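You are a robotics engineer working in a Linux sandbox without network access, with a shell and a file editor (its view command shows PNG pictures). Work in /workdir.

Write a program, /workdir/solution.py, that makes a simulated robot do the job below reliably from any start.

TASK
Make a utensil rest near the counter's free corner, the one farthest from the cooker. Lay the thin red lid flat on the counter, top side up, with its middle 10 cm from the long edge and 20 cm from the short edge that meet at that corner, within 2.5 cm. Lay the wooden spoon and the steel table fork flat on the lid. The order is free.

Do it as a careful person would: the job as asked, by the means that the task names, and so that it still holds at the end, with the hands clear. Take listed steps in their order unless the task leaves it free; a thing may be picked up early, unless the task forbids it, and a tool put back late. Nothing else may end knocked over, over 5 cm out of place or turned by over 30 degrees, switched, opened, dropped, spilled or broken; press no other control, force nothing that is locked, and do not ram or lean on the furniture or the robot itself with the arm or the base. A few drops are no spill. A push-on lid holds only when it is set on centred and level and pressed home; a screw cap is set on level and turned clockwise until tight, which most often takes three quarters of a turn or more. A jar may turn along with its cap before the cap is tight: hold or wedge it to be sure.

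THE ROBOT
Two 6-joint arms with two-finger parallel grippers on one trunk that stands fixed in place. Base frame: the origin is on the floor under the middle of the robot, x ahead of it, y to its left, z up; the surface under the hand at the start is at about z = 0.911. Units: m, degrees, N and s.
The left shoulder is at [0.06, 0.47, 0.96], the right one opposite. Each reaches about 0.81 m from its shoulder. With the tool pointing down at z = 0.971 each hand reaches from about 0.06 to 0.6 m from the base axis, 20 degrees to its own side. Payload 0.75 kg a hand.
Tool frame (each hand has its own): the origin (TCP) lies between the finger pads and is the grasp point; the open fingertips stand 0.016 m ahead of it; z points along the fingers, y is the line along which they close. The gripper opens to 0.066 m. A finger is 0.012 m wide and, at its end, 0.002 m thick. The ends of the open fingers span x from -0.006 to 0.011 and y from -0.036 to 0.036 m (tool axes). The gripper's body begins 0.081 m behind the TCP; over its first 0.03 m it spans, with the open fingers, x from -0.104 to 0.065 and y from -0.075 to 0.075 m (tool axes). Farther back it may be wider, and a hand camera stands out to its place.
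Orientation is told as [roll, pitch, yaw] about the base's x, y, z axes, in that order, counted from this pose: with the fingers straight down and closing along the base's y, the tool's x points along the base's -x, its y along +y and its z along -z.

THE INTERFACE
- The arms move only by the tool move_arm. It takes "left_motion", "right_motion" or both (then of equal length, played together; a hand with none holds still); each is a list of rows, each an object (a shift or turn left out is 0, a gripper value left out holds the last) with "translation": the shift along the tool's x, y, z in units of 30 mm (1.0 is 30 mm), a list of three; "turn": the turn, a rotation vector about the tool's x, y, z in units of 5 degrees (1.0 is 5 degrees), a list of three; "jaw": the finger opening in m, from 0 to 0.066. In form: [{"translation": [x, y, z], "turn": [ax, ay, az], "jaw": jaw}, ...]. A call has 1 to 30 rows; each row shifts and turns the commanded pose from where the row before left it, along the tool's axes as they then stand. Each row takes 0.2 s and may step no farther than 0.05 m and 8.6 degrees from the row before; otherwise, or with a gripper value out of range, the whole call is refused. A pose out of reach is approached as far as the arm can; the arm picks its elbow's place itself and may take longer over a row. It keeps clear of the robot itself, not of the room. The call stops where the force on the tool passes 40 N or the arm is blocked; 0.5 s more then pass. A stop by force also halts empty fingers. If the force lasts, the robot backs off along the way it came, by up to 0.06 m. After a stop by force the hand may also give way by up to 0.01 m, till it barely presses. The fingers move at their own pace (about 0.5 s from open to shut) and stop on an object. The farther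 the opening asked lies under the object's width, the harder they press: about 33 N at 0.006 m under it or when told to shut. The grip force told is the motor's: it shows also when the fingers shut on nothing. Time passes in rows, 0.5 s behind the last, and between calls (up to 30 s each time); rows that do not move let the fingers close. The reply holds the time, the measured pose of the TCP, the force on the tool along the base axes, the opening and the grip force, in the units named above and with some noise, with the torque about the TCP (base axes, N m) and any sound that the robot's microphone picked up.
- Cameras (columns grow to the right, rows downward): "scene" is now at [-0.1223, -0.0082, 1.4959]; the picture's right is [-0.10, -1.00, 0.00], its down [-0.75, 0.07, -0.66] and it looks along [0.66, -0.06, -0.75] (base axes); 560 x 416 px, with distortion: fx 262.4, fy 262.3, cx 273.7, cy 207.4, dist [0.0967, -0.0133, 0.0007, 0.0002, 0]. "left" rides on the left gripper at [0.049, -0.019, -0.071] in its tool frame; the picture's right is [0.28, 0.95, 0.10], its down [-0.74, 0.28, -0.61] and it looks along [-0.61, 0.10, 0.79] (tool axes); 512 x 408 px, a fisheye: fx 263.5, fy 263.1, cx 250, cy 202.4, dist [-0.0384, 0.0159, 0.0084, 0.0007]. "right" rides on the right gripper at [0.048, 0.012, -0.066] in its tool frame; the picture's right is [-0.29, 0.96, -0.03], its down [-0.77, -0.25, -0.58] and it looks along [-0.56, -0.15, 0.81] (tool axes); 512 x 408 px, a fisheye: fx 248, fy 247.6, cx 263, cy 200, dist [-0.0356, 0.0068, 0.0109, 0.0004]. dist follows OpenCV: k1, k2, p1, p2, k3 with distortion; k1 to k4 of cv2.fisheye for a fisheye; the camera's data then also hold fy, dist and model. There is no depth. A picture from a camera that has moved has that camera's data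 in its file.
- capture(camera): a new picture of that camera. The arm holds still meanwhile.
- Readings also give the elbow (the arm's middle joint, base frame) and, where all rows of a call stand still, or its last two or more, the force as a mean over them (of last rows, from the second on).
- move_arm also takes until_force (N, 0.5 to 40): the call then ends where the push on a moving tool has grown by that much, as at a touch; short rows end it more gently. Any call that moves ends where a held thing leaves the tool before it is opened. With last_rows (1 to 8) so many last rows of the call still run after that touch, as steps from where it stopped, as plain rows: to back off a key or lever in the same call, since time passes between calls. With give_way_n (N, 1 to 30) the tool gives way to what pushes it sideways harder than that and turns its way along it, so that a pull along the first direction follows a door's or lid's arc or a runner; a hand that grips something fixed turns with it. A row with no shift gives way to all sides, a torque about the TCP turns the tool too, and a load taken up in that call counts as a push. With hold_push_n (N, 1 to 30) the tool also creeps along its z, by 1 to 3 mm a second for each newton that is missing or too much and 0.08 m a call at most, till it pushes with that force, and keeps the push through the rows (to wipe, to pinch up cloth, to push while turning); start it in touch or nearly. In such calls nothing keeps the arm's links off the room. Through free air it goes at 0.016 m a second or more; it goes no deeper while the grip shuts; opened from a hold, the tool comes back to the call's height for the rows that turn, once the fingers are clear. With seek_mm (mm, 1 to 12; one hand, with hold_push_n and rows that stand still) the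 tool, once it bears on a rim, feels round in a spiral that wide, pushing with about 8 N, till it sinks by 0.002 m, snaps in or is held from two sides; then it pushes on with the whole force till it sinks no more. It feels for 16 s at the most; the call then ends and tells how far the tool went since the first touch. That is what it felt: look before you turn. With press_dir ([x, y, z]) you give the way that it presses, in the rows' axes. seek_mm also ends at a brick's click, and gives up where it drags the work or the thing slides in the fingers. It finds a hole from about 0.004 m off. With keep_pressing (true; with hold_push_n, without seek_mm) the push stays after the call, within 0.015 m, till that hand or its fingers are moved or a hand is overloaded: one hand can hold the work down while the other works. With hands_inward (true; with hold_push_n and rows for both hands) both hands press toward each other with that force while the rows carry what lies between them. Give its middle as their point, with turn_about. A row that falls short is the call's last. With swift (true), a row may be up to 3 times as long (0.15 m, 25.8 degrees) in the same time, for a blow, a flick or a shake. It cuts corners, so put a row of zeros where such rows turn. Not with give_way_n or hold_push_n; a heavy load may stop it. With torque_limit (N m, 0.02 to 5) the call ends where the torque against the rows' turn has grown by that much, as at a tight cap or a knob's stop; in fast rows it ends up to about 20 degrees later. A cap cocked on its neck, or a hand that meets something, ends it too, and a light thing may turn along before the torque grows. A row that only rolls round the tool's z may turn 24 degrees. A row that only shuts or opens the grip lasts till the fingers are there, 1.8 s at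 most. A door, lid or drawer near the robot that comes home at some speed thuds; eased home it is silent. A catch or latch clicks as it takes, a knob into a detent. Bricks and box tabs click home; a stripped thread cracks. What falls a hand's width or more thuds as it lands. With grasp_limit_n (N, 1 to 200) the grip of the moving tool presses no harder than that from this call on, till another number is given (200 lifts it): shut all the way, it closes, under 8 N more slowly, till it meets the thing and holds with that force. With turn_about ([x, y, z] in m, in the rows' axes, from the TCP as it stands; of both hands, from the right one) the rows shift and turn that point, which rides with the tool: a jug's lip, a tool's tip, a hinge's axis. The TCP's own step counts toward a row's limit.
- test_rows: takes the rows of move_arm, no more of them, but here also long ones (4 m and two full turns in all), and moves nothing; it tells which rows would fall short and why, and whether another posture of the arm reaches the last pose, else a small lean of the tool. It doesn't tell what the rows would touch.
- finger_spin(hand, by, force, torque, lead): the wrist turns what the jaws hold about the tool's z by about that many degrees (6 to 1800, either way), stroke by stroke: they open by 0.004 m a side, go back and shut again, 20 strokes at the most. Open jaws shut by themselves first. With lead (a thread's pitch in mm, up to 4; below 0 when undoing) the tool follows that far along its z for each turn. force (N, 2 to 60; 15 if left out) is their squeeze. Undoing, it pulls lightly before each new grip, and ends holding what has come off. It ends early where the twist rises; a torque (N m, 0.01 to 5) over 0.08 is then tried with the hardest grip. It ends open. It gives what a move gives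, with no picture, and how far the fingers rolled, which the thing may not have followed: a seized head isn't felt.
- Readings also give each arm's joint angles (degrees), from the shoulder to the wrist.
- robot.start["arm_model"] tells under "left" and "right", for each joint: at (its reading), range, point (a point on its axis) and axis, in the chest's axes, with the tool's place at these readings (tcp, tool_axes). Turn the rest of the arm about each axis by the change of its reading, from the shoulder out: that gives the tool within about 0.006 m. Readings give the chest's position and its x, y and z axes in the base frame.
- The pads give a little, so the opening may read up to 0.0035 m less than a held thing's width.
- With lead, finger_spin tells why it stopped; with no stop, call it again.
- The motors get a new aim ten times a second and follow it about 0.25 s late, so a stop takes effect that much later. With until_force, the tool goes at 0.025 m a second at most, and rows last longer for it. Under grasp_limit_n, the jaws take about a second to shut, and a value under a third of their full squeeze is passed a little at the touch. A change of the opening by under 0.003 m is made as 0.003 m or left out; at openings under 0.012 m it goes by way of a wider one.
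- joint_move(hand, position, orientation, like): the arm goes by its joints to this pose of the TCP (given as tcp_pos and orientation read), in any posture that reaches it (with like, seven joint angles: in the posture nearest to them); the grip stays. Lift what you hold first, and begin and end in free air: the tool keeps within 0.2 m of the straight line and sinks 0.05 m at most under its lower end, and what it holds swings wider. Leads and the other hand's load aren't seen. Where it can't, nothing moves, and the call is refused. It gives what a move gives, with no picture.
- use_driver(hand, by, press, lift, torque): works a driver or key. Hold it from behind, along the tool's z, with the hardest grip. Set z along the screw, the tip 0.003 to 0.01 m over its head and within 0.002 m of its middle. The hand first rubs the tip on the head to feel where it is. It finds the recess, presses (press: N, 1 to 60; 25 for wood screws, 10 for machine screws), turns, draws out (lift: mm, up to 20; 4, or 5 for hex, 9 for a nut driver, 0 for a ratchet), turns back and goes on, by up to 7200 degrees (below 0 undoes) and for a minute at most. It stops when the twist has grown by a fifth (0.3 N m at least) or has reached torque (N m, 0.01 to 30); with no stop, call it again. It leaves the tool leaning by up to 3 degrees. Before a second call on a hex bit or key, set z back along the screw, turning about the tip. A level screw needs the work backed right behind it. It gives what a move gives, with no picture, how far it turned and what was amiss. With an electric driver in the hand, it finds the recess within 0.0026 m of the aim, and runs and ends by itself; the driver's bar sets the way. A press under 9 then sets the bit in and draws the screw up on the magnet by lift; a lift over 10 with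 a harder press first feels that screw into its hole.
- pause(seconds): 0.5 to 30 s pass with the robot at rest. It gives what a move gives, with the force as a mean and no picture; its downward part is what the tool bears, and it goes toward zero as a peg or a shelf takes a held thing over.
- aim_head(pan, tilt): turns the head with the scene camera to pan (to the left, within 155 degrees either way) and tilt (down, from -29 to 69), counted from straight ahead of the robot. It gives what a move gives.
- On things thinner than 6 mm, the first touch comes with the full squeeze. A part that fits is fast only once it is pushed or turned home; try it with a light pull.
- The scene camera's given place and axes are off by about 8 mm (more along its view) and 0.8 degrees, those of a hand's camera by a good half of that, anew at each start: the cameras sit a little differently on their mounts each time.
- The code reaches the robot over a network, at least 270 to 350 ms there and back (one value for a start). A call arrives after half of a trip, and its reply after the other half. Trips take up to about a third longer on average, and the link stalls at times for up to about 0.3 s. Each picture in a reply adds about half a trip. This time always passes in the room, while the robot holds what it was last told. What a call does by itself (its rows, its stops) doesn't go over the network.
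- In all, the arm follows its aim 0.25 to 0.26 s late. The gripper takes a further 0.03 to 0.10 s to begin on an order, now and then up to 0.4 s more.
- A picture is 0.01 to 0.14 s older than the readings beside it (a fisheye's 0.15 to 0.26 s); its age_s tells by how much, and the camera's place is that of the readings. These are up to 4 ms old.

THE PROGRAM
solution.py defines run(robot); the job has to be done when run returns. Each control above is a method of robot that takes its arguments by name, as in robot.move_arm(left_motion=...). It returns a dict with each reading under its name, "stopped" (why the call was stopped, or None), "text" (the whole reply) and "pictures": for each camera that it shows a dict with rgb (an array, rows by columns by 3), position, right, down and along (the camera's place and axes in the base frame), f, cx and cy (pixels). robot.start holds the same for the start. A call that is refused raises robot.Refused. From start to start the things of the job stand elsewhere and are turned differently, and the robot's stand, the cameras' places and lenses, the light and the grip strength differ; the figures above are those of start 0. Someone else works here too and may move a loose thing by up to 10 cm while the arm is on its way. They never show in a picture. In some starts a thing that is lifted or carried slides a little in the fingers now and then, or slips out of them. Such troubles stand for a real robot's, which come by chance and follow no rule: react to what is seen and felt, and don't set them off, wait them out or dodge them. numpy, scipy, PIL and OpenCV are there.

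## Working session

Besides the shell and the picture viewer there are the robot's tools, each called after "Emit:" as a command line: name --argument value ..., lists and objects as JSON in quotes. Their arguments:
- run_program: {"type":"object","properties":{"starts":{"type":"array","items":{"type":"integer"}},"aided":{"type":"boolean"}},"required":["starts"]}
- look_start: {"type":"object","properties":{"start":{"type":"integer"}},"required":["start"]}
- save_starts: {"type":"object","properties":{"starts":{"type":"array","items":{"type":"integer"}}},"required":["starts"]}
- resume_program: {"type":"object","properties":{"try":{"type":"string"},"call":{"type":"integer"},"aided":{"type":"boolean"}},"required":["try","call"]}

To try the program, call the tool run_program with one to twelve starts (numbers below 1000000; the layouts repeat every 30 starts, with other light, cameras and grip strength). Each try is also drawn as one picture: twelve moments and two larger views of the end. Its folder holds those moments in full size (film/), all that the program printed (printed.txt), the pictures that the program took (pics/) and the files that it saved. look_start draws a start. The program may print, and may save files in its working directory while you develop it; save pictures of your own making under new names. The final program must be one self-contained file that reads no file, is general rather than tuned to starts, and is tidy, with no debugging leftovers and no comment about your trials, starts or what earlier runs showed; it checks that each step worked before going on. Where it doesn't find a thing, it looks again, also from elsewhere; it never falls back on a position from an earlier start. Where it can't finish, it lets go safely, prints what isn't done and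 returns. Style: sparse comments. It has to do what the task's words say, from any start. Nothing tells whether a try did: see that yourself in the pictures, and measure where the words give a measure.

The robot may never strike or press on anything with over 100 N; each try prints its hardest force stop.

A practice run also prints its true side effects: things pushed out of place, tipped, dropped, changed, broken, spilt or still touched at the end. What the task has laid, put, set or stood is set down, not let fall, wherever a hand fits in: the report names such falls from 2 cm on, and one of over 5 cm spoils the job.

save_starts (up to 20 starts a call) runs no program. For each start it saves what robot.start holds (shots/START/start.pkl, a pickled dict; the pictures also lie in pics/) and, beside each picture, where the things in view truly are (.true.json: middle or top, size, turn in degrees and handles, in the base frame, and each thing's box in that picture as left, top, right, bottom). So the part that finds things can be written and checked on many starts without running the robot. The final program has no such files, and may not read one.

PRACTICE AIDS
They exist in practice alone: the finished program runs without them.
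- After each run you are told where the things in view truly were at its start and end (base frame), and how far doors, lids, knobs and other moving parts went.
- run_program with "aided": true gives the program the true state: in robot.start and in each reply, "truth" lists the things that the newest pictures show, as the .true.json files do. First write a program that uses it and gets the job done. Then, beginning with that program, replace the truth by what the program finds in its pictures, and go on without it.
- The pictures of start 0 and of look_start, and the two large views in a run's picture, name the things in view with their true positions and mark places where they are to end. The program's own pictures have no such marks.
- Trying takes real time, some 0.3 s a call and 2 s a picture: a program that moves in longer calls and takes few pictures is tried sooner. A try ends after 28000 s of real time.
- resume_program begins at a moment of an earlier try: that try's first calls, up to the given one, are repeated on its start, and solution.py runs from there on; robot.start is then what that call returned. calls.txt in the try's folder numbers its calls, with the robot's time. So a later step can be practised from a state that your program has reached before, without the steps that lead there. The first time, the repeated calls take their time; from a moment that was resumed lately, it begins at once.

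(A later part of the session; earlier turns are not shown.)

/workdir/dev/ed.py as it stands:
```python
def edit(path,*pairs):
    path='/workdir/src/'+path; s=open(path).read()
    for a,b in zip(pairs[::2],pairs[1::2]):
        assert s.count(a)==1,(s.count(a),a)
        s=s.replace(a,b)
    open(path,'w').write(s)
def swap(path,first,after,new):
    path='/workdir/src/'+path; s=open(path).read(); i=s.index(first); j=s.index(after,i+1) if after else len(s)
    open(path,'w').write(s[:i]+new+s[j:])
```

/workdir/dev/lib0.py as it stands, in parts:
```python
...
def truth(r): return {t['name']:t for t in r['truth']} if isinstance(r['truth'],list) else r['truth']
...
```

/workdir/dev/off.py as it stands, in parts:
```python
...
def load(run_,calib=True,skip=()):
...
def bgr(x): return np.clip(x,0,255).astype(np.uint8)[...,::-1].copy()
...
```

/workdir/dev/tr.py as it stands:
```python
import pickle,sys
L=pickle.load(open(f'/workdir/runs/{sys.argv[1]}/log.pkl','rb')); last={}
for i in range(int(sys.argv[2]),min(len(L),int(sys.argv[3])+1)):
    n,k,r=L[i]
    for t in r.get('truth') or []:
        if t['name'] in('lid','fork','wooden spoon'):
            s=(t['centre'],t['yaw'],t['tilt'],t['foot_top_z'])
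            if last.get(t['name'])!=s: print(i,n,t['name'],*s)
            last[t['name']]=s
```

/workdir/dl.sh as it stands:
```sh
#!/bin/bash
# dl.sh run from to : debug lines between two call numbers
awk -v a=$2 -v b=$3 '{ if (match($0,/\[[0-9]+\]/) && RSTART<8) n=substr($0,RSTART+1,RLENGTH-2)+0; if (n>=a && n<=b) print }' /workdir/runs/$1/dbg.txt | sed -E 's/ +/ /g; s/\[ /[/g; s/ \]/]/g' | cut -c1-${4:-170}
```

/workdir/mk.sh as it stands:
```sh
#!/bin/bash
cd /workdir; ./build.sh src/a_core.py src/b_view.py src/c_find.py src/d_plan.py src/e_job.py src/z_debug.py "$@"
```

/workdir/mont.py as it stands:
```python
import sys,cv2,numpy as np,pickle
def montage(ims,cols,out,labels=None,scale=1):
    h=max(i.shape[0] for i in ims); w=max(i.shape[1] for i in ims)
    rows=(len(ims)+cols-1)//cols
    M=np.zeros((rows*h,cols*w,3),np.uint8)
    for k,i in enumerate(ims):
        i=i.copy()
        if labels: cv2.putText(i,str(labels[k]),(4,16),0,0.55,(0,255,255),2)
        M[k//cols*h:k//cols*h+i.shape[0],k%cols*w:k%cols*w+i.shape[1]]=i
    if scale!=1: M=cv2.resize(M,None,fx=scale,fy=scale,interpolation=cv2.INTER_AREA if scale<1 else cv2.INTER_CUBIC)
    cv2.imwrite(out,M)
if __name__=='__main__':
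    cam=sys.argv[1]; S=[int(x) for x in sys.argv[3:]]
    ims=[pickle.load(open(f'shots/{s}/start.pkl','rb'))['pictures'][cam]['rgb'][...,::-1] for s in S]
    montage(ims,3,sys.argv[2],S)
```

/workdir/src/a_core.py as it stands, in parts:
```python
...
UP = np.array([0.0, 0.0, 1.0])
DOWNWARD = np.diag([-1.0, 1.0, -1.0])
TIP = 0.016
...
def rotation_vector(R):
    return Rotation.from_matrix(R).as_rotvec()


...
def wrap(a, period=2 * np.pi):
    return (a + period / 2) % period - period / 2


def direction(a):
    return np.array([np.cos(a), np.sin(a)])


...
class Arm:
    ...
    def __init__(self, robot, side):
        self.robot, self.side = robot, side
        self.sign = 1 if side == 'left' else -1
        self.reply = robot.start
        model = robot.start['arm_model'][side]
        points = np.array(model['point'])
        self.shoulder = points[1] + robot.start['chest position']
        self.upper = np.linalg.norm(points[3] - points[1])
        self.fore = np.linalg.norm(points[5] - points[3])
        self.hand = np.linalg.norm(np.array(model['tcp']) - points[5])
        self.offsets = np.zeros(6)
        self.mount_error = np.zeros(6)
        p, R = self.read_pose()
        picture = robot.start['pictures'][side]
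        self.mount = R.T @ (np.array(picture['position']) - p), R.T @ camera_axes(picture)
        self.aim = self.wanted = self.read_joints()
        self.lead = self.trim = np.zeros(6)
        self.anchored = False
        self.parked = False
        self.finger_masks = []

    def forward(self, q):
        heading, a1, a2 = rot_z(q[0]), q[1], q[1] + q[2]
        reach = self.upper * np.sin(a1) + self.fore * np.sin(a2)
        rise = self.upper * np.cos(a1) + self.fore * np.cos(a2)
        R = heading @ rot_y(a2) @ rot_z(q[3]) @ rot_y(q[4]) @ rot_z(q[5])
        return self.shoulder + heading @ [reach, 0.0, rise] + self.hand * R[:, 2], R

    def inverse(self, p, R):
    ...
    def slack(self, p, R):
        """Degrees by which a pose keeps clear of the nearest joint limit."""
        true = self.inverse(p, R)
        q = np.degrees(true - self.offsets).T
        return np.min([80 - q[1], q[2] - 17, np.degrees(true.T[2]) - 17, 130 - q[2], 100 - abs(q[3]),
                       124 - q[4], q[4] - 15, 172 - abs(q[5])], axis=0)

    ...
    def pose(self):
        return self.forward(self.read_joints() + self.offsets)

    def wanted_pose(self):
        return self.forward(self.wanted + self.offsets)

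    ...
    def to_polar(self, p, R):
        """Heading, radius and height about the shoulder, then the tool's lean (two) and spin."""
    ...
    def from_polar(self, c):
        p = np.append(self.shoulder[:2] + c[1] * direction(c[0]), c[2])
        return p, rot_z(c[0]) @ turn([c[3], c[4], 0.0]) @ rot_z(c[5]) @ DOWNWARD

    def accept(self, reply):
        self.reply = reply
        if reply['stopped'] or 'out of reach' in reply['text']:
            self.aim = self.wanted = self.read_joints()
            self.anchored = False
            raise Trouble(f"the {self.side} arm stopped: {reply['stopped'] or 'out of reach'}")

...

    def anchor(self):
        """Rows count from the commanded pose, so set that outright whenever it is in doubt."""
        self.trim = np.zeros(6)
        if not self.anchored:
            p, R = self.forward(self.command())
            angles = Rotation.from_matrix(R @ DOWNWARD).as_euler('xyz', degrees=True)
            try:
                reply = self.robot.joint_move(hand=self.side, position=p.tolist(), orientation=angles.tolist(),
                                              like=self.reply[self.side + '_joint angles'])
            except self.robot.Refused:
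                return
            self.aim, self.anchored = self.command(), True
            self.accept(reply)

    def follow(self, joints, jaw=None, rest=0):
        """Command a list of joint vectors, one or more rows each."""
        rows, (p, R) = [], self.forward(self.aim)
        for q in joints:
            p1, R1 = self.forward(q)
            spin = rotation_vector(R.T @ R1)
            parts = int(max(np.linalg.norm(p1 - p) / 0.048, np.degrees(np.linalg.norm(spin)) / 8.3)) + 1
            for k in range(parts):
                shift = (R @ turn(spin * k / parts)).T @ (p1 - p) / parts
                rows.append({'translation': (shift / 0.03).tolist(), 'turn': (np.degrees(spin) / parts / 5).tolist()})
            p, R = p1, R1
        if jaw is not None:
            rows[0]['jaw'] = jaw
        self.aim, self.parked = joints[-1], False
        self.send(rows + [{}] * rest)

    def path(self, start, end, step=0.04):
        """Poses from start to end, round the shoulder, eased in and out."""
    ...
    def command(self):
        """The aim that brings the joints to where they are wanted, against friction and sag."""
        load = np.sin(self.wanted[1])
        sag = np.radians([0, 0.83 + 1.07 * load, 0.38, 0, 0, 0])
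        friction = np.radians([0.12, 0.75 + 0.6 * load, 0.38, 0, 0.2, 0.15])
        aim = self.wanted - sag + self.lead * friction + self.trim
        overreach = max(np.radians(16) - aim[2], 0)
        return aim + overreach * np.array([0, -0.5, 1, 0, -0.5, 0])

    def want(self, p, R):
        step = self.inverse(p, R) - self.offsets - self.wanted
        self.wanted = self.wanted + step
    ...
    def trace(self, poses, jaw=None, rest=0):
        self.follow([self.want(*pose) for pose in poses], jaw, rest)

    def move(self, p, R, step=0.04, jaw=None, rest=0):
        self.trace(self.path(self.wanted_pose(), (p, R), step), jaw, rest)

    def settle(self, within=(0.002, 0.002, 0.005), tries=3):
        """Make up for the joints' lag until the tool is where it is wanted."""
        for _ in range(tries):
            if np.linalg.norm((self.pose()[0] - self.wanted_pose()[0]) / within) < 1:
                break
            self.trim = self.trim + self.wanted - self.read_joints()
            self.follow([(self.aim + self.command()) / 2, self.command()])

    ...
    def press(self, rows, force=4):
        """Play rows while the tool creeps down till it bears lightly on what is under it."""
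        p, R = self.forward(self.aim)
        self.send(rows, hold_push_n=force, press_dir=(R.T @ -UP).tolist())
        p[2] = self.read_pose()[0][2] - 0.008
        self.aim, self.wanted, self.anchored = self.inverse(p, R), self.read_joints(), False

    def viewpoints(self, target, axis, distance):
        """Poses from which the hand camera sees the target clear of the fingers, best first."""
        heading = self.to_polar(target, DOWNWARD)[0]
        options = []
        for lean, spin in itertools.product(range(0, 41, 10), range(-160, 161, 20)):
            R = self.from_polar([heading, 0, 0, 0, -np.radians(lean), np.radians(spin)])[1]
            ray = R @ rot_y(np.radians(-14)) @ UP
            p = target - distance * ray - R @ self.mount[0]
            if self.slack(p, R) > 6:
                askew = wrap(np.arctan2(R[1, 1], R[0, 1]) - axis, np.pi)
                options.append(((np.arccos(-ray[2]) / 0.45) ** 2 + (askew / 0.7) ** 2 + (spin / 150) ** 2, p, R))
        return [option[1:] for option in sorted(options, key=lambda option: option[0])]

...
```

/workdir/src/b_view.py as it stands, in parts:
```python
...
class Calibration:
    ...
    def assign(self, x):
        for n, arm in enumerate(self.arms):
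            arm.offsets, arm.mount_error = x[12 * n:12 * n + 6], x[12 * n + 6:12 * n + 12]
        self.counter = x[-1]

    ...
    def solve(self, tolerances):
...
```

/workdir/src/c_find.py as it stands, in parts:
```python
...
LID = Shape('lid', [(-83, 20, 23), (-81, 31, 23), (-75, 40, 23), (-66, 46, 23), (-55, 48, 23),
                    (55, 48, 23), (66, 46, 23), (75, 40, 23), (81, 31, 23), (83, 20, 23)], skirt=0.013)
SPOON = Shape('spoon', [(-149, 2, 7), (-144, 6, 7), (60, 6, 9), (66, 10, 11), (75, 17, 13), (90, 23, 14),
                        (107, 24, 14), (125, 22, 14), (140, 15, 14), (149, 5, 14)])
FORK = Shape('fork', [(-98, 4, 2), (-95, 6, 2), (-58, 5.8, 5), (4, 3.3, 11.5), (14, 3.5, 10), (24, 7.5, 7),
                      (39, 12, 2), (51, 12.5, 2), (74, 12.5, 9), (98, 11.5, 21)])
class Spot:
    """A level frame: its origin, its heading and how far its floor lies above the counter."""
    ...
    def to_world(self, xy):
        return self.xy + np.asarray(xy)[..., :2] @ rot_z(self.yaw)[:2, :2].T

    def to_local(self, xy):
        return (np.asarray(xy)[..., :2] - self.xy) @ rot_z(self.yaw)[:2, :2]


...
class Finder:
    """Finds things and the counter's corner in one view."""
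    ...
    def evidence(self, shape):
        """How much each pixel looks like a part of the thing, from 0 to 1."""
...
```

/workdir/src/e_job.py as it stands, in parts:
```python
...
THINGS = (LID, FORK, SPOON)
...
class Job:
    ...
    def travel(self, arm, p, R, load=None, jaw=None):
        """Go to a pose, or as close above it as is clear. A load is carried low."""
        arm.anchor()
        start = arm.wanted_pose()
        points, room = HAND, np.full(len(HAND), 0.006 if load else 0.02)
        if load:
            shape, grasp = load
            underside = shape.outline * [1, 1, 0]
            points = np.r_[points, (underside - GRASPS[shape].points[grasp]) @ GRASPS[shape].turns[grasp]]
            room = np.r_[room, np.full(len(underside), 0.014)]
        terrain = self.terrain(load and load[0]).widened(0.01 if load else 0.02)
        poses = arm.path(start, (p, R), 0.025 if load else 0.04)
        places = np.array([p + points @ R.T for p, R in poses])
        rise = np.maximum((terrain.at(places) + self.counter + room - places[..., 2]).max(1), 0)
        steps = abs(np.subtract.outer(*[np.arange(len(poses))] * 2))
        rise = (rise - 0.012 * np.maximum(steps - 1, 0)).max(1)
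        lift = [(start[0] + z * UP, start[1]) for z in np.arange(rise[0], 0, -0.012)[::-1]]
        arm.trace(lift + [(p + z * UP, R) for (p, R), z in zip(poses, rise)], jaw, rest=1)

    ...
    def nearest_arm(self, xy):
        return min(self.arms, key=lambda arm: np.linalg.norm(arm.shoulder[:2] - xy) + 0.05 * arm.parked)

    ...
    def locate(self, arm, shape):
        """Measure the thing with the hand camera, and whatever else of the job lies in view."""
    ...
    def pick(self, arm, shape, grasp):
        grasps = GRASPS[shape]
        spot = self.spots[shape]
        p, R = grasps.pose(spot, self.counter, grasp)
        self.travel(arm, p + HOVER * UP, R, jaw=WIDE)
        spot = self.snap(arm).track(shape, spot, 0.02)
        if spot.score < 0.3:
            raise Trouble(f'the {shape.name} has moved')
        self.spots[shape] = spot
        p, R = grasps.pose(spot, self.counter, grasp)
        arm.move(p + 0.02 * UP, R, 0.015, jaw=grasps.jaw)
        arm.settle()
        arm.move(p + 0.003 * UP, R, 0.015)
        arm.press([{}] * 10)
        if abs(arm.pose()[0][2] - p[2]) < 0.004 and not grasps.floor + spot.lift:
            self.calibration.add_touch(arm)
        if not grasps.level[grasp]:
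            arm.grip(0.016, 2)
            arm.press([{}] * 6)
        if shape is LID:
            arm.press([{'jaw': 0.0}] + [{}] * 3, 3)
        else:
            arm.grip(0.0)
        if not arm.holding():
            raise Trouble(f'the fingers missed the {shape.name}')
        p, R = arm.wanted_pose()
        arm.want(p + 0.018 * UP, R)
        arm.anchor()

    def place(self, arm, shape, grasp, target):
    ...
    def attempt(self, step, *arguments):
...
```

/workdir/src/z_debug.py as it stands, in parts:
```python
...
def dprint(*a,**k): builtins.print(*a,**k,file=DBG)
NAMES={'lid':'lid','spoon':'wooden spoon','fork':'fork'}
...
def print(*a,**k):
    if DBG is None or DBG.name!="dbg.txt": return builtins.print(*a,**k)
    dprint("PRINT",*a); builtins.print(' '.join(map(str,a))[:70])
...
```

```bash
cd /workdir && ls shots/5 shots/5/pics; cat > dev/r2.py <<'EOF'
exec(open('/workdir/dev/off.py').read())
import json
A={}
for d in glob.glob('/workdir/shots/*'):
    for f in glob.glob(d+'/**/*.true.json',recursive=True):
        j=json.load(open(f)); j=j if isinstance(j,list) else j.get('things',j)
        for t in j: A.setdefault(int(os.path.basename(d)),{})[t['name']]=t
for d in sorted(glob.glob('/workdir/runs/01[2-7]_*')):
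    n=int(d.split('start')[1])
    for _,k,r in pickle.load(open(d+'/log.pkl','rb')):
        for t in r.get('truth') or []: A.setdefault(n,{}).setdefault(t['name'],t)
pickle.dump(A,open('/workdir/dev/truths.pkl','wb'))
for lay in range(30):
    out=''
    for name,xs in(('fork',np.linspace(-.085,.045,14)),('wooden spoon',np.linspace(-.135,.11,25))):
        out+=' | '+name[-5:]
        for n in sorted(A):
            if n%30==lay and name in A[n]:
                t=A[n][name]; s=Spot(t['centre'],np.radians(t['yaw'])); P=s.to_world(np.c_[xs,0*xs])
                D=np.array([np.linalg.norm(P-[0.06,y],axis=1) for y in(.47,-.47)]); a,i=np.unravel_index(D.argmin(),D.shape)
                d=P[i]-[0.06,(.47,-.47)[a]]
                out+=f" {'LR'[a]}{D.min()*1000:.0f}@{xs[i]*1000:.0f}/{np.degrees(wrap(s.yaw-np.arctan2(d[1],d[0]))):.0f}°"
    print(lay,out)
EOF
python3 dev/r2.py
```

```text
shots/5:
pics
start.pkl

shots/5/pics:
000_left.json
000_left.png
000_left.true.json
000_right.json
000_right.png
000_right.true.json
000_scene.json
000_scene.png
000_scene.true.json
0  | fork L524@45/91° L524@45/91° | spoon R553@110/-102° R553@110/-102°
1  | fork L622@45/-119° L622@45/-119° L622@45/-119° | spoon R538@110/145° R538@110/145° R538@110/145°
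2  | fork R454@45/-129° R454@45/-129° | spoon R602@110/-94° R602@110/-94°
3  | fork R577@-85/76° R577@-85/76° R577@-85/76° | spoon R470@110/97° R470@110/97° R470@110/97°
4  | fork L627@45/-108° L626@45/-109° L627@45/-108° | spoon R621@110/-158° R621@110/-158° R621@110/-158°
5  | fork L572@-85/-83° L572@-85/-83° L572@-85/-83° | spoon L543@110/90° L543@110/90° L543@110/90°
6  | fork L599@-85/-61° L599@-85/-61° L599@-85/-61° | spoon L580@110/125° L580@110/125° L580@110/125°
7  | fork L579@-85/-86° L579@-85/-86° L579@-85/-86° | spoon L569@110/-129° L569@110/-129° L569@110/-129°
8  | fork L633@-85/2° L633@-85/2° L633@-85/2° | spoon R649@-64/-90° R649@-64/-90° R649@-64/-90°
9  | fork L670@-85/56° L670@-85/56° L670@-85/56° | spoon R607@110/-127° R607@110/-127° R607@110/-127°
10  | fork R622@45/-153° R622@45/-153° | spoon R501@110/-127° R501@110/-127°
11  | fork L592@45/155° L592@45/155° | spoon R512@110/139° R512@110/139°
12  | fork L525@45/153° L525@45/153° | spoon L571@-135/35° L571@-135/35°
13  | fork L503@45/127° L503@45/127° | spoon L456@-135/-28° L456@-135/-28°
14  | fork L524@-85/10° L524@-85/10° | spoon L501@110/120° L501@110/120°
15  | fork L561@45/-123° L561@45/-123° | spoon R539@-135/-55° R539@-135/-55°
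16  | fork L549@-85/-2° L549@-85/-2° | spoon R502@-135/-52° R502@-135/-52°
17  | fork L631@-85/72° L631@-85/72° | spoon L547@110/-176° L547@110/-176°
18  | fork L534@-85/54° | spoon L557@110/-133°
19  | fork R514@-85/-33° R514@-85/-33° | spoon R459@110/-122° R459@110/-122°
20  | fork L626@-85/65° L626@-85/65° | spoon R541@110/124° R541@110/124°
21  | fork L587@-85/-17° L587@-85/-17° | spoon L682@110/128° L682@110/128°
22  | fork L603@45/-98° | spoon L557@110/-113°
23  | fork L490@-85/10° | spoon L478@110/-160°
24  | fork L562@-85/-34° L562@-85/-34° | spoon L304@110/179° L304@110/179°
25  | fork L608@-85/-46° L608@-85/-46° | spoon L574@-115/-90° L574@-115/-90°
26  | fork L516@-45/90° | spoon L527@-135/59°
27  | fork L642@-75/90° L642@-75/90° | spoon L454@-135/36° L454@-135/36°
28  | fork R659@45/155° R659@45/155° | spoon L592@-135/-14° L592@-135/-14°
29  | fork L587@-85/84° | spoon L325@-135/9°
```

```bash
cd /workdir && cat > dev/f5.py <<'EOF'
exec(open('/workdir/dev/off.py').read())
from scipy.optimize import least_squares
def jac(a,q):
    p,R=a.forward(q); J=np.zeros((6,6))
    for i in range(6):
        p1,R1=a.forward(q+1e-5*np.eye(6)[i]); J[:3,i]=(p1-p)/1e-5; J[3:,i]=rotation_vector(R1@R.T)/1e-5
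    return J
x=np.r_[np.log([0.3674,0.0405]),-0.25,-1.8,-1.97,-0.3,-0.29,-0.08,-1.81,0.53,-0.12,-0.36]
def model(J,S,Q):
    ell,lam=np.exp(x[:2]); tau=S*x[2:8]; tau[1]+=S[1]*x[8]*np.sin(Q[1]); tau+=np.r_[0,x[9],x[10],0,x[11],0]
    Js=J*np.r_[1,1,1,ell,ell,ell][:,None]
    return np.linalg.solve(Js@Js.T+lam**2*np.eye(6),Js@tau)[:3]
D,keys=pickle.load(open('/workdir/dev/fr.pkl','rb'))
for k,n in enumerate(keys):
    r=[(np.degrees(d[4][2]),d[3][:3]@model(d[1],d[2],d[4])/np.sum(model(d[1],d[2],d[4])**2),d[2][2]) for d in D if d[0]==k and d[2][1]*d[2][2]<0]
    if r: print(n,' '.join(f"{a*s:+.0f}:{b:.2f}" for a,b,s in sorted(r)))
arms,cal,V=load('017_start88',False); a=arms[0]
for lean in (0,40):
  for r in np.arange(0.40,0.74,0.02):
    q=a.inverse(*a.from_polar([0,r,0.935,0,-np.radians(lean),0]))
    if 5<np.degrees(q[2])<75: print(lean,round(r,2),np.degrees(q[1:3]).round(),np.linalg.norm(model(jac(a,q),np.array([0,-1,1,0,-1,0.]),q)).round(1),np.linalg.norm(model(jac(a,q),np.array([0,-1,1,0,1,0.]),q)).round(1),np.linalg.norm(model(jac(a,q),np.array([0,1,-1,0,1,0.]),q)).round(1))
EOF
python3 dev/f5.py
```

```text
014_start0l -22:1.15 +47:0.81 -50:0.97 +56:1.12
014_start0r -28:0.98 -29:1.20 +33:1.08 -33:1.17 -38:0.42 +54:1.05 +55:1.07
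014_start14l -24:0.68 -26:1.01 -28:1.03 +34:0.86 -48:0.97 +69:0.95 -69:1.04 -70:1.07
014_start73l -20:0.93 -20:0.93 -25:0.96 +30:0.29 -37:0.94 +49:0.97 -52:0.93 +64:0.88 +67:0.86
014_start73r +55:0.98
015_start61l -14:1.00 +23:0.84 -27:1.03 -52:1.05 +74:0.94 -76:1.02
015_start61r +54:1.02
015_start64l -41:1.03 +56:0.92 +61:0.92
015_start64r +55:0.97 +63:1.03 +106:1.00
015_start68l -28:0.95 -36:0.95 -36:0.99 +36:0.93 -42:0.96 +54:0.91 +56:0.91
015_start68r -35:1.20 +57:1.12 +77:1.16 -82:1.24 +89:1.11
015_start69l -42:1.18
015_start87l -28:1.01 -28:0.97 +31:0.65 +69:0.96
015_start87r +55:0.97
015_start88l -38:1.25
017_start61l -18:0.87 -21:0.99 +22:1.04 +23:1.02 +26:0.90 -27:0.07 -28:1.01 -30:1.01 -49:0.72 -53:1.03 +74:0.93 -75:0.87 +75:0.88 +75:0.95 +75:0.94
017_start61r +54:1.00
017_start64l +24:0.97 -24:0.09 +28:0.81 -41:0.96 -57:1.03 +61:0.93
017_start64r +19:0.65 +24:1.06 +26:1.05 +27:1.03 +28:1.03 +28:1.05 +29:1.08 +29:0.81 +34:1.06 +55:1.07 +55:1.00
017_start68l -24:0.93 +29:1.01 -35:0.95 -35:0.55 -36:0.95 -37:1.07 +39:0.99 +54:0.87 +54:0.91 +55:0.95
017_start68r -32:1.13 +55:1.07 -63:1.18 +80:1.02 +95:1.17
017_start69l -17:1.13 -18:1.13 -18:0.97 -18:1.13 +21:1.04 +21:1.01 +21:1.05 -23:1.11 -25:1.09 +30:1.10 +30:1.10 -33:1.09 -42:1.14 +53:1.10 +54:1.10 +56:1.04 +56:1.00 -60:0.98 -61:0.61 -64:1.23
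017_start69r -30:1.14 +54:0.97 +57:1.02
017_start87l +23:1.04 -26:1.00 -29:0.83 -30:1.00 +34:0.99 +34:1.03 +35:1.04 -44:1.00 -54:1.03 -55:0.78 +74:0.96
017_start87r +55:0.97
017_start88l -17:1.01 -17:-0.51 -39:1.02 -48:1.25 +55:0.97 -57:1.24
0 0.46 [34. 71.] 20.1 19.2 17.1
0 0.48 [38. 65.] 21.6 20.5 18.5
0 0.5 [42. 58.] 23.4 22.2 20.3
0 0.52 [47. 50.] 25.9 24.5 22.6
0 0.54 [52. 41.] 29.4 27.7 25.8
0 0.56 [58. 29.] 34.4 32.4 30.3
40 0.6 [39. 72.] 20.5 19.6 17.4
40 0.62 [43. 66.] 21.9 20.9 18.8
40 0.64 [47. 59.] 23.8 22.6 20.6
40 0.66 [51. 51.] 26.3 24.9 22.9
40 0.68 [56. 42.] 29.9 28.3 26.2
40 0.7 [63. 30.] 35.2 33.2 30.9
40 0.72 [75.  5.] 20.1 19.8 16.6
```

```bash
cd /workdir && python3 - <<'EOF'
exec(open('/workdir/dev/ed.py').read())
edit('a_core.py',
'''        self.anchored = False
        self.parked = False
''','''        self.least_bend = 33
        self.anchored = self.parked = self.strained = False
''',
'''        true = self.inverse(p, R)
        q = np.degrees(true - self.offsets).T
        return np.min([80 - q[1], q[2] - 17, np.degrees(true.T[2]) - 17, 130 - q[2], 100 - abs(q[3]),
''','''        q = np.degrees(self.inverse(p, R) - self.offsets).T
        return np.min([80 - q[1], q[2] - self.least_bend, 130 - q[2], 100 - abs(q[3]),
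''',
'''            self.anchored = False
            raise Trouble''','''            self.anchored, self.strained = False, 'force' in (reply['stopped'] or '')
            raise Trouble''')
swap('a_core.py','    def anchor(self):','    def follow(','''    def anchor(self):
        """Rows count from the commanded pose, so set that outright whenever it is in doubt."""
        if self.strained:
            self.fold()
        if not self.anchored:
            self.trim = np.zeros(6)
            p, R = self.forward(self.command())
            angles = Rotation.from_matrix(R @ DOWNWARD).as_euler('xyz', degrees=True)
            try:
                reply = self.robot.joint_move(hand=self.side, position=p.tolist(), orientation=angles.tolist(),
                                              like=self.reply[self.side + '_joint angles'])
            except self.robot.Refused:
                self.follow([self.command()])
            else:
                self.aim, self.anchored = self.command(), True
                self.accept(reply)

    def fold(self):
        """Stretched out, the friction of shoulder and elbow together reads as a hard push: move them by turns."""
        self.strained = False
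        if np.degrees(self.wanted[2]) < 45:
            self.least_bend = max(self.least_bend, np.degrees(self.wanted[2]) + 2)
        while np.degrees(self.wanted[2]) < 45:
            for step, lead in (([0, -2, 0, 0, 2, 0], -1.0), ([0, 0, 3.8, 0, -3.8, 0], 1.0)):
                self.wanted, self.lead, self.anchored = self.wanted + np.radians(step), np.full(6, lead), False
                self.anchor()

''')
edit('a_core.py','''        aim = self.wanted - sag + self.lead * friction + self.trim
        overreach = max(np.radians(16) - aim[2], 0)
        return aim + overreach * np.array([0, -0.5, 1, 0, -0.5, 0])

    def want(self, p, R):
''','''        return self.wanted - sag + self.lead * friction + self.trim

    def want(self, p, R):
        """The aim for a pose, which is drawn in where it would stretch the arm too far."""
        x, y, z = p - self.hand * R[:, 2] - self.shoulder
        span = abs(self.upper + self.fore * np.exp(1j * (np.radians(self.least_bend) + self.offsets[2])))
        p = p - np.array([x, y, 0]) * max(1 - np.sqrt((span ** 2 - z ** 2) / (x * x + y * y)), 0)
''',
'''jaw=None, rest=0):
        self.trace(self.path(''','''jaw=None, rest=0):
        self.anchor()
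        self.trace(self.path(''',
'''    def viewpoints(''','''    def lift(self, height):
        p, R = self.wanted_pose()
        self.want(p + height * UP, R)
        self.anchored = False
        self.anchor()

    def viewpoints(''')
edit('e_job.py','''        p, R = arm.wanted_pose()
        arm.want(p + 0.018 * UP, R)
        arm.anchor()
''','''        arm.lift(0.018)
''','''        arm.anchor()
        start = arm.wanted_pose()
''','''        arm.anchor()
        arm.trim = np.zeros(6)
        start = arm.wanted_pose()
''')
EOF
cat > dev/e12.py <<'EOF'

def main(robot):
    job=Job(robot)
    for s in (LID,SPOON,FORK): job.attempt(job.search,s)
    rng=np.random.default_rng(int(abs(robot.start['left_tcp_pos'][0])*1e4))
    for shape,alongs in ((SPOON,[0.107,0.107,0.02,-0.12]),(FORK,[0.047,0.047,-0.082,-0.082,-0.03])):
      for n,along in enumerate(alongs):
        try:
            spot=job.spots[shape]; arm=job.nearest_arm(spot.to_world([along,0]))
            if np.linalg.norm(spot.to_world([along,0])-arm.shoulder[:2])>0.71: along=alongs[3]
            job.locate(arm,shape); spot=job.spots[shape]; xy=spot.to_world([along,0])
            heading=arm.to_polar(np.append(xy,0),DOWNWARD)[0]; out=np.append(direction(heading),0)
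            top={0.107:0.006,0.047:0.003,0.02:0.012,-0.12:0.011,-0.082:0.003,-0.03:0.008}[along]
            for lean in (36,42,48):
                R=arm.from_polar([heading,0,0,0,-np.radians(lean),0])[1]
                p=np.append(xy,job.counter+top)+0.003*out-R@[0.006,0,TIP]
                if arm.slack(p,R)>14: break
            if arm.slack(p,R)<2: continue
            job.travel(arm,p+0.04*UP,R,jaw=0.0)
            arm.move(p+0.015*UP,R,0.015); arm.settle(); t0=robot.truth[NAMES[shape.name]]
            arm.move(p+0.004*UP,R,0.015)
            arm.press([{}]*8,3); t1=robot.truth[NAMES[shape.name]]; p1=arm.pose()[0]; z=p1[2]-p[2]+top
            if n%2: arm.press([{'translation':(R.T@-out*0.01/0.03).tolist()}]*4,3)
            else: arm.move(p1-0.04*out-0.004*UP,R,0.01) if 0 else (arm.anchor(),arm.trace([(p1-d*out-0.005*UP,R) for d in np.linspace(0.002,0.04,7)]))
            t2=robot.truth[NAMES[shape.name]]; p2=arm.pose()[0]; F=np.linalg.norm(arm.reply[arm.side+'_force'])
            arm.lift(0.03); t3=robot.truth[NAMES[shape.name]]
            w=lambda t: Spot(t['centre'],np.radians(t['yaw'])).to_world([along,0]); fr=Spot(w(t0),heading+np.pi)
            dprint('DRAG',shape.name,along,'push' if n%2 else 'pos','ang',round(np.degrees(wrap(spot.yaw-heading))),'lean',lean,'r',np.linalg.norm(xy-arm.shoulder[:2]).round(3),'tip z',round(z*1000,1),round((p2[2]-p[2]+top)*1000,1),'tool',round((p1-p2)@out*1000),'thing',*[np.round(fr.to_local(w(t))*1000) for t in(t1,t2,t3)],'tilt',[t['tilt'] for t in(t0,t1,t2,t3)],'F',round(F))
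        except Trouble as t: dprint('DRAG failed',t)
EOF
./mk.sh dev/e12.py
```

```text
1402 solution.py
```

Emit:
run_program --starts '[69,81,68,88]' --aided true

```text
start 69: the program ran to its end; ended at 257 s after 101 calls; force stops 0; side effects: none; picture: runs/021_start69/film.png
truly, at the start (base frame, m): lid middle [0.434, -0.25, 0.93], turned -69.0 degrees; laminate counter top [0.718, -0.359, 0.911], turned -90.0 degrees; wooden spoon middle [0.564, -0.016, 0.919], turned -92.0 degrees; fork middle [0.726, 0.194, 0.923], turned 28.0 degrees; pepper mill head middle [0.583, -0.578, 1.054], turned to 0.0 degrees (shut 0.0, open 360.0); pepper mill middle [0.583, -0.578, 0.971], turned -89.0 degrees; salt shaker middle [0.636, -0.627, 0.955], turned -90.0 degrees; potato masher middle [0.645, -0.36, 0.941], turned 57.0 degrees
truly, at the end (base frame, m): lid middle [0.434, -0.25, 0.93], turned -69.0 degrees; laminate counter top [0.718, -0.359, 0.911], turned -90.0 degrees; wooden spoon middle [0.555, -0.072, 0.919], turned -116.0 degrees; fork middle [0.59, 0.229, 0.923], turned -1.0 degrees; serving bowl middle [0.989, 0.289, 0.96], turned -98.0 degrees
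truly, parts that move: pepper mill head turns from 0 (shut) to 360 (open) degrees: 0 at the start, 0 to 0 on the way, 0 at the end
calls 102 t 256

start 81: the program ran to its end; ended at 108 s after 44 calls; force stops 0; side effects: none; picture: runs/021_start81/film.png
truly, at the start (base frame, m): lid middle [0.4, -0.263, 0.934], turned -37.0 degrees; laminate counter top [0.629, -0.58, 0.916], turned -91.0 degrees; wooden spoon middle [0.679, 0.038, 0.924], turned 100.0 degrees; fork middle [0.496, -0.037, 0.927], turned -64.0 degrees
truly, at the end (base frame, m): lid middle [0.4, -0.263, 0.934], turned -37.0 degrees; laminate counter top [0.629, -0.58, 0.916], turned -91.0 degrees; wooden spoon middle [0.723, 0.067, 0.924], turned 99.0 degrees; fork middle [0.496, -0.037, 0.927], turned -64.0 degrees; serving bowl middle [0.939, 0.045, 0.963], turned -78.0 degrees
truly, parts that move: pepper mill head turns from 0 (shut) to 360 (open) degrees: 0 at the start, 0 to 0 on the way, 0 at the end
CRASH KeyError(<<run_path>.Shape object at 0x7fc52ca74f50>)

start 68: the program ran to its end; ended at 249 s after 97 calls; force stops 0; side effects: wooden spoon doesn't lie flat; picture: runs/021_start68/film.png
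truly, at the start (base frame, m): lid middle [0.396, -0.36, 0.923], turned -89.0 degrees; laminate counter top [0.693, -0.546, 0.905], turned -91.0 degrees; wooden spoon middle [0.613, -0.124, 0.912], turned -52.0 degrees; fork middle [0.669, 0.089, 0.916], turned -30.0 degrees
truly, at the end (base frame, m): lid middle [0.396, -0.36, 0.923], turned -89.0 degrees; laminate counter top [0.693, -0.546, 0.905], turned -91.0 degrees; wooden spoon middle [0.546, -0.175, 0.912], turned -88.0 degrees; fork middle [0.624, 0.178, 0.916], turned -25.0 degrees; serving bowl middle [0.918, 0.073, 0.953], turned -112.0 degrees
truly, parts that move: pepper mill head turns from 0 (shut) to 360 (open) degrees: 0 at the start, 0 to 0 on the way, 0 at the end
calls 98 t 248

start 88: the program ran to its end; ended at 206 s after 89 calls; force stops 0; side effects: none; picture: runs/021_start88/film.png
truly, at the start (base frame, m): lid middle [0.46, -0.203, 0.924], turned -95.0 degrees; laminate counter top [0.755, -0.356, 0.905], turned -89.0 degrees; wooden spoon middle [0.692, 0.117, 0.913], turned -41.0 degrees; fork middle [0.568, 0.012, 0.916], turned -160.0 degrees; pepper mill head middle [0.61, -0.51, 1.048], turned to 0.0 degrees (shut 0.0, open 360.0); pepper mill middle [0.61, -0.51, 0.965], turned -42.0 degrees; salt shaker middle [0.72, -0.566, 0.949], turned -48.0 degrees
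truly, at the end (base frame, m): lid middle [0.46, -0.203, 0.924], turned -95.0 degrees; laminate counter top [0.755, -0.356, 0.905], turned -89.0 degrees; wooden spoon middle [0.623, 0.158, 0.913], turned -41.0 degrees; fork middle [0.449, 0.097, 0.916], turned -146.0 degrees
truly, parts that move: pepper mill head turns from 0 (shut) to 360 (open) degrees: 0 at the start, 0 to 0 on the way, 0 at the end
calls 90 t 206
```

```bash
cd /workdir && grep -h DRAG runs/021_*/dbg.txt | sed -E 's/ +/ /g; s/\[ /[/g'; ./dl.sh 021_start81 0 60 150| grep -v "trace\|cal left\|settle\|grip\|press"; python3 dev/tr.py 021_start81 0 60 | grep spoon
```

```text
DRAG spoon 0.107 pos ang -75 lean 48 r 0.69 tip z 6.4 4.9 tool 40 thing [-0. 0.] [31. 1.] [31. 1.] tilt [0, 2, 3, 0] F 24
DRAG spoon 0.107 push ang -108 lean 36 r 0.66 tip z 6.7 6.8 tool 36 thing [-1. 1.] [35. 0.] [39. -0.] tilt [0, 14, 13, 13] F 24
DRAG spoon 0.02 pos ang -118 lean 36 r 0.657 tip z 11.2 10.8 tool 38 thing [3. -2.] [41. -1.] [43. -1.] tilt [13, 8, 13, 13] F 24
DRAG spoon -0.12 push ang -129 lean 48 r 0.692 tip z 12.5 11.6 tool 35 thing [2. -2.] [39. -4.] [42. -4.] tilt [13, 20, 20, 11] F 25
DRAG fork -0.082 pos ang 3 lean 36 r 0.635 tip z 5.3 5.9 tool 38 thing [0. 0.] [0. 0.] [0. 0.] tilt [0, 0, 0, 0] F 21
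DRAG fork -0.082 push ang 3 lean 36 r 0.604 tip z 6.3 6.2 tool 36 thing [0. 0.] [36. -1.] [38. -1.] tilt [0, 0, 1, 0] F 19
DRAG fork -0.03 pos ang 3 lean 36 r 0.619 tip z 11.0 9.6 tool 39 thing [-1. 0.] [19. 0.] [19. 0.] tilt [0, 0, 0, 0] F 20
DRAG spoon 0.107 pos ang -127 lean 36 r 0.605 tip z 8.8 7.9 tool 40 thing [-2. 1.] [32. 4.] [33. 2.] tilt [0, 2, 2, 0] F 19
DRAG spoon 0.107 push ang -147 lean 36 r 0.571 tip z 8.5 7.9 tool 36 thing [-2. 1.] [32. 3.] [36. 1.] tilt [0, 2, 2, 0] F 19
DRAG spoon 0.02 pos ang -155 lean 36 r 0.617 tip z 13.4 9.6 tool 40 thing [-1. 1.] [1. 3.] [1. 3.] tilt [0, 1, 0, 0] F 21
DRAG fork -0.082 pos ang 56 lean 42 r 0.671 tip z 5.7 5.6 tool 39 thing [0. 0.] [34. 1.] [34. 1.] tilt [0, 3, 2, 0] F 23
DRAG fork -0.082 push ang 44 lean 36 r 0.636 tip z 4.7 4.4 tool 36 thing [-2. 1.] [35. -0.] [38. -0.] tilt [0, 0, 2, 0] F 23
DRAG fork -0.082 pos ang 41 lean 36 r 0.599 tip z 4.3 4.5 tool 38 thing [-2. 1.] [35. 1.] [35. 1.] tilt [0, 1, 2, 0] F 20
DRAG fork -0.082 push ang 29 lean 36 r 0.564 tip z 4.0 3.3 tool 35 thing [-1. 0.] [32. -0.] [32. 1.] tilt [0, 1, 5, 0] F 21
DRAG fork -0.03 pos ang 26 lean 36 r 0.578 tip z 8.5 6.6 tool 38 thing [-1. -0.] [24. -1.] [23. -0.] tilt [0, 0, 0, 0] F 19
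DRAG spoon 0.107 pos ang 129 lean 42 r 0.677 tip z 2.7 0.6 tool 40 thing [0. 0.] [0. 0.] [0. 0.] tilt [0, 0, 0, 0] F 23
DRAG failed the spoon is not where it was
DRAG spoon -0.12 pos ang -14 lean 36 r 0.606 tip z 13.0 7.1 tool 39 thing [-1. -0.] [2. -5.] [2. -5.] tilt [0, 0, 0, 0] F 23
DRAG spoon -0.12 push ang -16 lean 36 r 0.605 tip z 14.5 14.4 tool 36 thing [-1. 0.] [34. -0.] [38. -2.] tilt [0, 0, 7, 1] F 22
DRAG spoon -0.12 pos ang -16 lean 36 r 0.572 tip z 15.6 16.2 tool 38 thing [0. 0.] [38. -2.] [41. -1.] tilt [0, 0, 7, 0] F 20
DRAG fork 0.047 pos ang -115 lean 42 r 0.664 tip z 9.3 8.1 tool 39 thing [-1. 1.] [30. -3.] [30. -3.] tilt [0, 0, 0, 0] F 24
DRAG fork 0.047 push ang -121 lean 36 r 0.635 tip z 9.7 8.1 tool 36 thing [-1. 1.] [28. -1.] [30. -1.] tilt [0, 0, 0, 0] F 24
DRAG fork -0.082 pos ang -132 lean 48 r 0.683 tip z 6.0 6.1 tool 39 thing [-1. -1.] [37. -0.] [37. -0.] tilt [0, 0, 0, 0] F 24
DRAG fork -0.082 push ang -123 lean 36 r 0.644 tip z 4.8 4.7 tool 37 thing [-1. -1.] [35. -0.] [38. 0.] tilt [0, 1, 1, 0] F 25
DRAG fork -0.03 pos ang -113 lean 36 r 0.584 tip z 10.2 10.1 tool 38 thing [0. 0.] [37. -2.] [39. -2.] tilt [0, 0, 0, 0] F 20
[0] == search lid
[0] == survey
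[1] anchor t=1 left [0.2771 0.0865 1.0918] err [-0.1 0.4 0.8] [-0. -0. -0.] F [-6.3, 11.2, -10.7] gap 0.0659 slack 15
[4] anchor t=10 right [0.2988 -0.1911 1.1273] err [-0. 0.1 0.] [0. -0. -0.] F [2.6, 4.0, 1.9] gap 0.0659 slack 20
 corner (0.266,0.222,-91° l0.0 s0.65)
 [8] find lid half (0.28, 0.46) (0.405,-0.266,143° l0.0 s0.81) seen 1.00 size 1.00 next [0.08, 0.08] err [5. 1.] -0° tilt 0 z [0.926, 0.943]
 [8] find spoon half (0.28, 0.46) (0.679,0.030,101° l0.0 s0.64) seen 1.00 size 0.97 next [0.43, 0.41] err [-8. 2.] 1° tilt 0 z [0.916, 0.932]
 [8] find spoon half (0.28, 0.46) (0.644,0.028,101° l0.025 s0.64) seen 1.00 size 0.93 next [0.4, 0.12] err [-4. 36.] 1° tilt 0 z [0.916, 0.932]
 [8] track lid half 0.04 (0.405,-0.266,143° l0.0 s0.81) seen 1.00 size 1.00 next [] err [5. 1.] -0° tilt 0 z [0.926, 0.943]
 [8] track spoon half 0.04 (0.679,0.030,101° l0.0 s0.64) seen 1.00 size 0.97 next [] err [-8. 2.] 1° tilt 0 z [0.916, 0.932]
[8] == search spoon
[8] == search fork
 [8] find fork half (0.28, 0.46) (0.648,0.086,105° l0.0 s0.60) seen 1.00 size 0.94 next [0.52, 0.49] err [-44. 191.] 169° tilt 0 z [0.916, 0.939]
[9] == calibrate right 
 cal right [0. 0.2 -0.5 2.9 -0. -1.1] [-1.5 -2.1 1.1] [0.4 -0.4 -0.] z 0.9134 pairs 3 n 82 med 0.25 in 1.0
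 [17] find fork half 0.16 (0.487,-0.026,-63° l0.0 s0.67) seen 1.00 size 1.07 next [0.11, 0.1] err [-14. -3.] 1° tilt 0 z [0.916, 0.939]
 [17] find fork half 0.16 (0.483,-0.034,-63° l0.025 s0.67) seen 1.00 size 0.95 next [0.09, 0.09] err [-8. -10.] 1° tilt 0 z [0.916, 0.939]
 [8] track fork half 0.04 (0.495,-0.038,-66° l0.0 s0.48) seen 1.00 size 1.07 next [] err [0. -1.] -2° tilt 0 z [0.916, 0.939]
[17] == locate left spoon
[21] == calibrate left 
 [29] track fork half 0.035 (0.495,0.028,-79° l0.0 s0.27) seen 0.14 size 1.07 next [] err [-59. 27.] -15° tilt 0 z [0.916, 0.939]
 [29] find spoon half 0.14 (0.670,0.049,101° l0.0 s0.32) seen 0.92 size 0.94 next [0.26, 0.17] err [12. 7.] 1° tilt 0 z [0.916, 0.932]
 [31] track fork half 0.035 (0.489,-0.022,-63° l0.0 s0.42) seen 0.74 size 1.07 next [] err [-16. 0.] 1° tilt 0 z [0.916, 0.939]
 [31] find spoon half 0.14 (0.674,0.041,101° l0.0 s0.66) seen 1.00 size 0.99 next [0.45, 0.2] err [4. 5.] 1° tilt 0 z [0.916, 0.932]
[38] anchor t=98 left [0.6509 0.1468 0.9359] err [-0.5 -0.1 -1.3] [-0. 0.1 -0.2] F [4.5, -3.8, 5.7] gap 0.0 slack 15
[40] anchor t=101 left [0.6163 0.1672 0.9615] err [0.1 1.1 -0.7] [0.3 0.3 -0.2] F [-1.4, 0.7, -9.5] gap 0.0 slack 19
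DRAG spoon 0.107 pos ang 129 lean 42 r 0.677 tip z 2.7 0.6 tool 40 thing [0. 0.] [0. 0.] [0. 0.] tilt [0, 0, 0, 0] F 23
[40] == locate left spoon
 [42] track fork half 0.035 (0.489,0.031,-78° l0.0 s0.27) seen 0.13 size 1.07 next [] err [-64. 24.] -14° tilt 0 z [0.916, 0.939]
 [42] find spoon half 0.14 (0.711,0.076,99° l0.0 s0.30) seen 1.00 size 0.93 next [0.2, 0.2] err [11. 10.] -0° tilt 0 z [0.916, 0.932]
 [44] track fork half 0.035 (0.490,-0.023,-63° l0.0 s0.39) seen 0.71 size 1.07 next [] err [-15. 0.] 1° tilt 0 z [0.916, 0.939]
 [44] find spoon half 0.14 (0.717,0.067,99° l0.0 s0.49) seen 1.00 size 0.99 next [0.32, 0.2] err [1. 6.] 0° tilt 0 z [0.916, 0.932]
 TROUBLE in locate the spoon is not where it was
DRAG failed the spoon is not where it was
Traceback (most recent call last):
 File "solution.py", line 1371, in run
 try: globals().get('main',real_run)(spy); print('calls',len(LOG),'t',round(spy.t))
 ~~~~~~~~~~~~~~~~~~~~~~~~~~~~~~^^^^^
 File "solution.py", line 1382, in main
 spot=job.spots[shape]; arm=job.nearest_arm(spot.to_world([along,0]))
 ~~~~~~~~~^^^^^^^
KeyError: <<run_path>.Shape object at 0x7fc52ca74f50>

PRINT CRASH KeyError(<<run_path>.Shape object at 0x7fc52ca74f50>)
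0 start wooden spoon [0.679, 0.038, 0.924] 100.0 0 [0.916, 0.932]
32 move_arm wooden spoon [0.723, 0.067, 0.924] 99.0 0 [0.916, 0.932]
```

```bash
cd /workdir && cat > dev/v4.py <<'EOF'
exec(open('/workdir/dev/off.py').read())
# usage: v4.py shape run:i,i ...   picture and evidence
ims=[];lab=[]; sh={s.name:s for s in THINGS}[sys.argv[1]]
for a in sys.argv[2:]:
    run_,ii=a.split(':'); arms,cal,V=load(run_,False); L=pickle.load(open(f'/workdir/runs/{run_}/log.pkl','rb'))
    for i in map(int,ii.split(',')):
        v=[v for v in V if v.i==i][0]; cal.assign(L[i][1]['cal']); f=Finder(v,cal.counter)
        ims+=[bgr(v.rgb)[:300],bgr(np.dstack([f.evidence(sh)*255]*2+[f.hidden*160]))[:300]]; lab+=[f'{run_}:{i}','']
montage(ims,4 if len(ims)>6 else 2,'/workdir/v/a.png',lab)
EOF
python3 dev/v4.py spoon 021_start81:29,42,44
```

```text
(no output)
```

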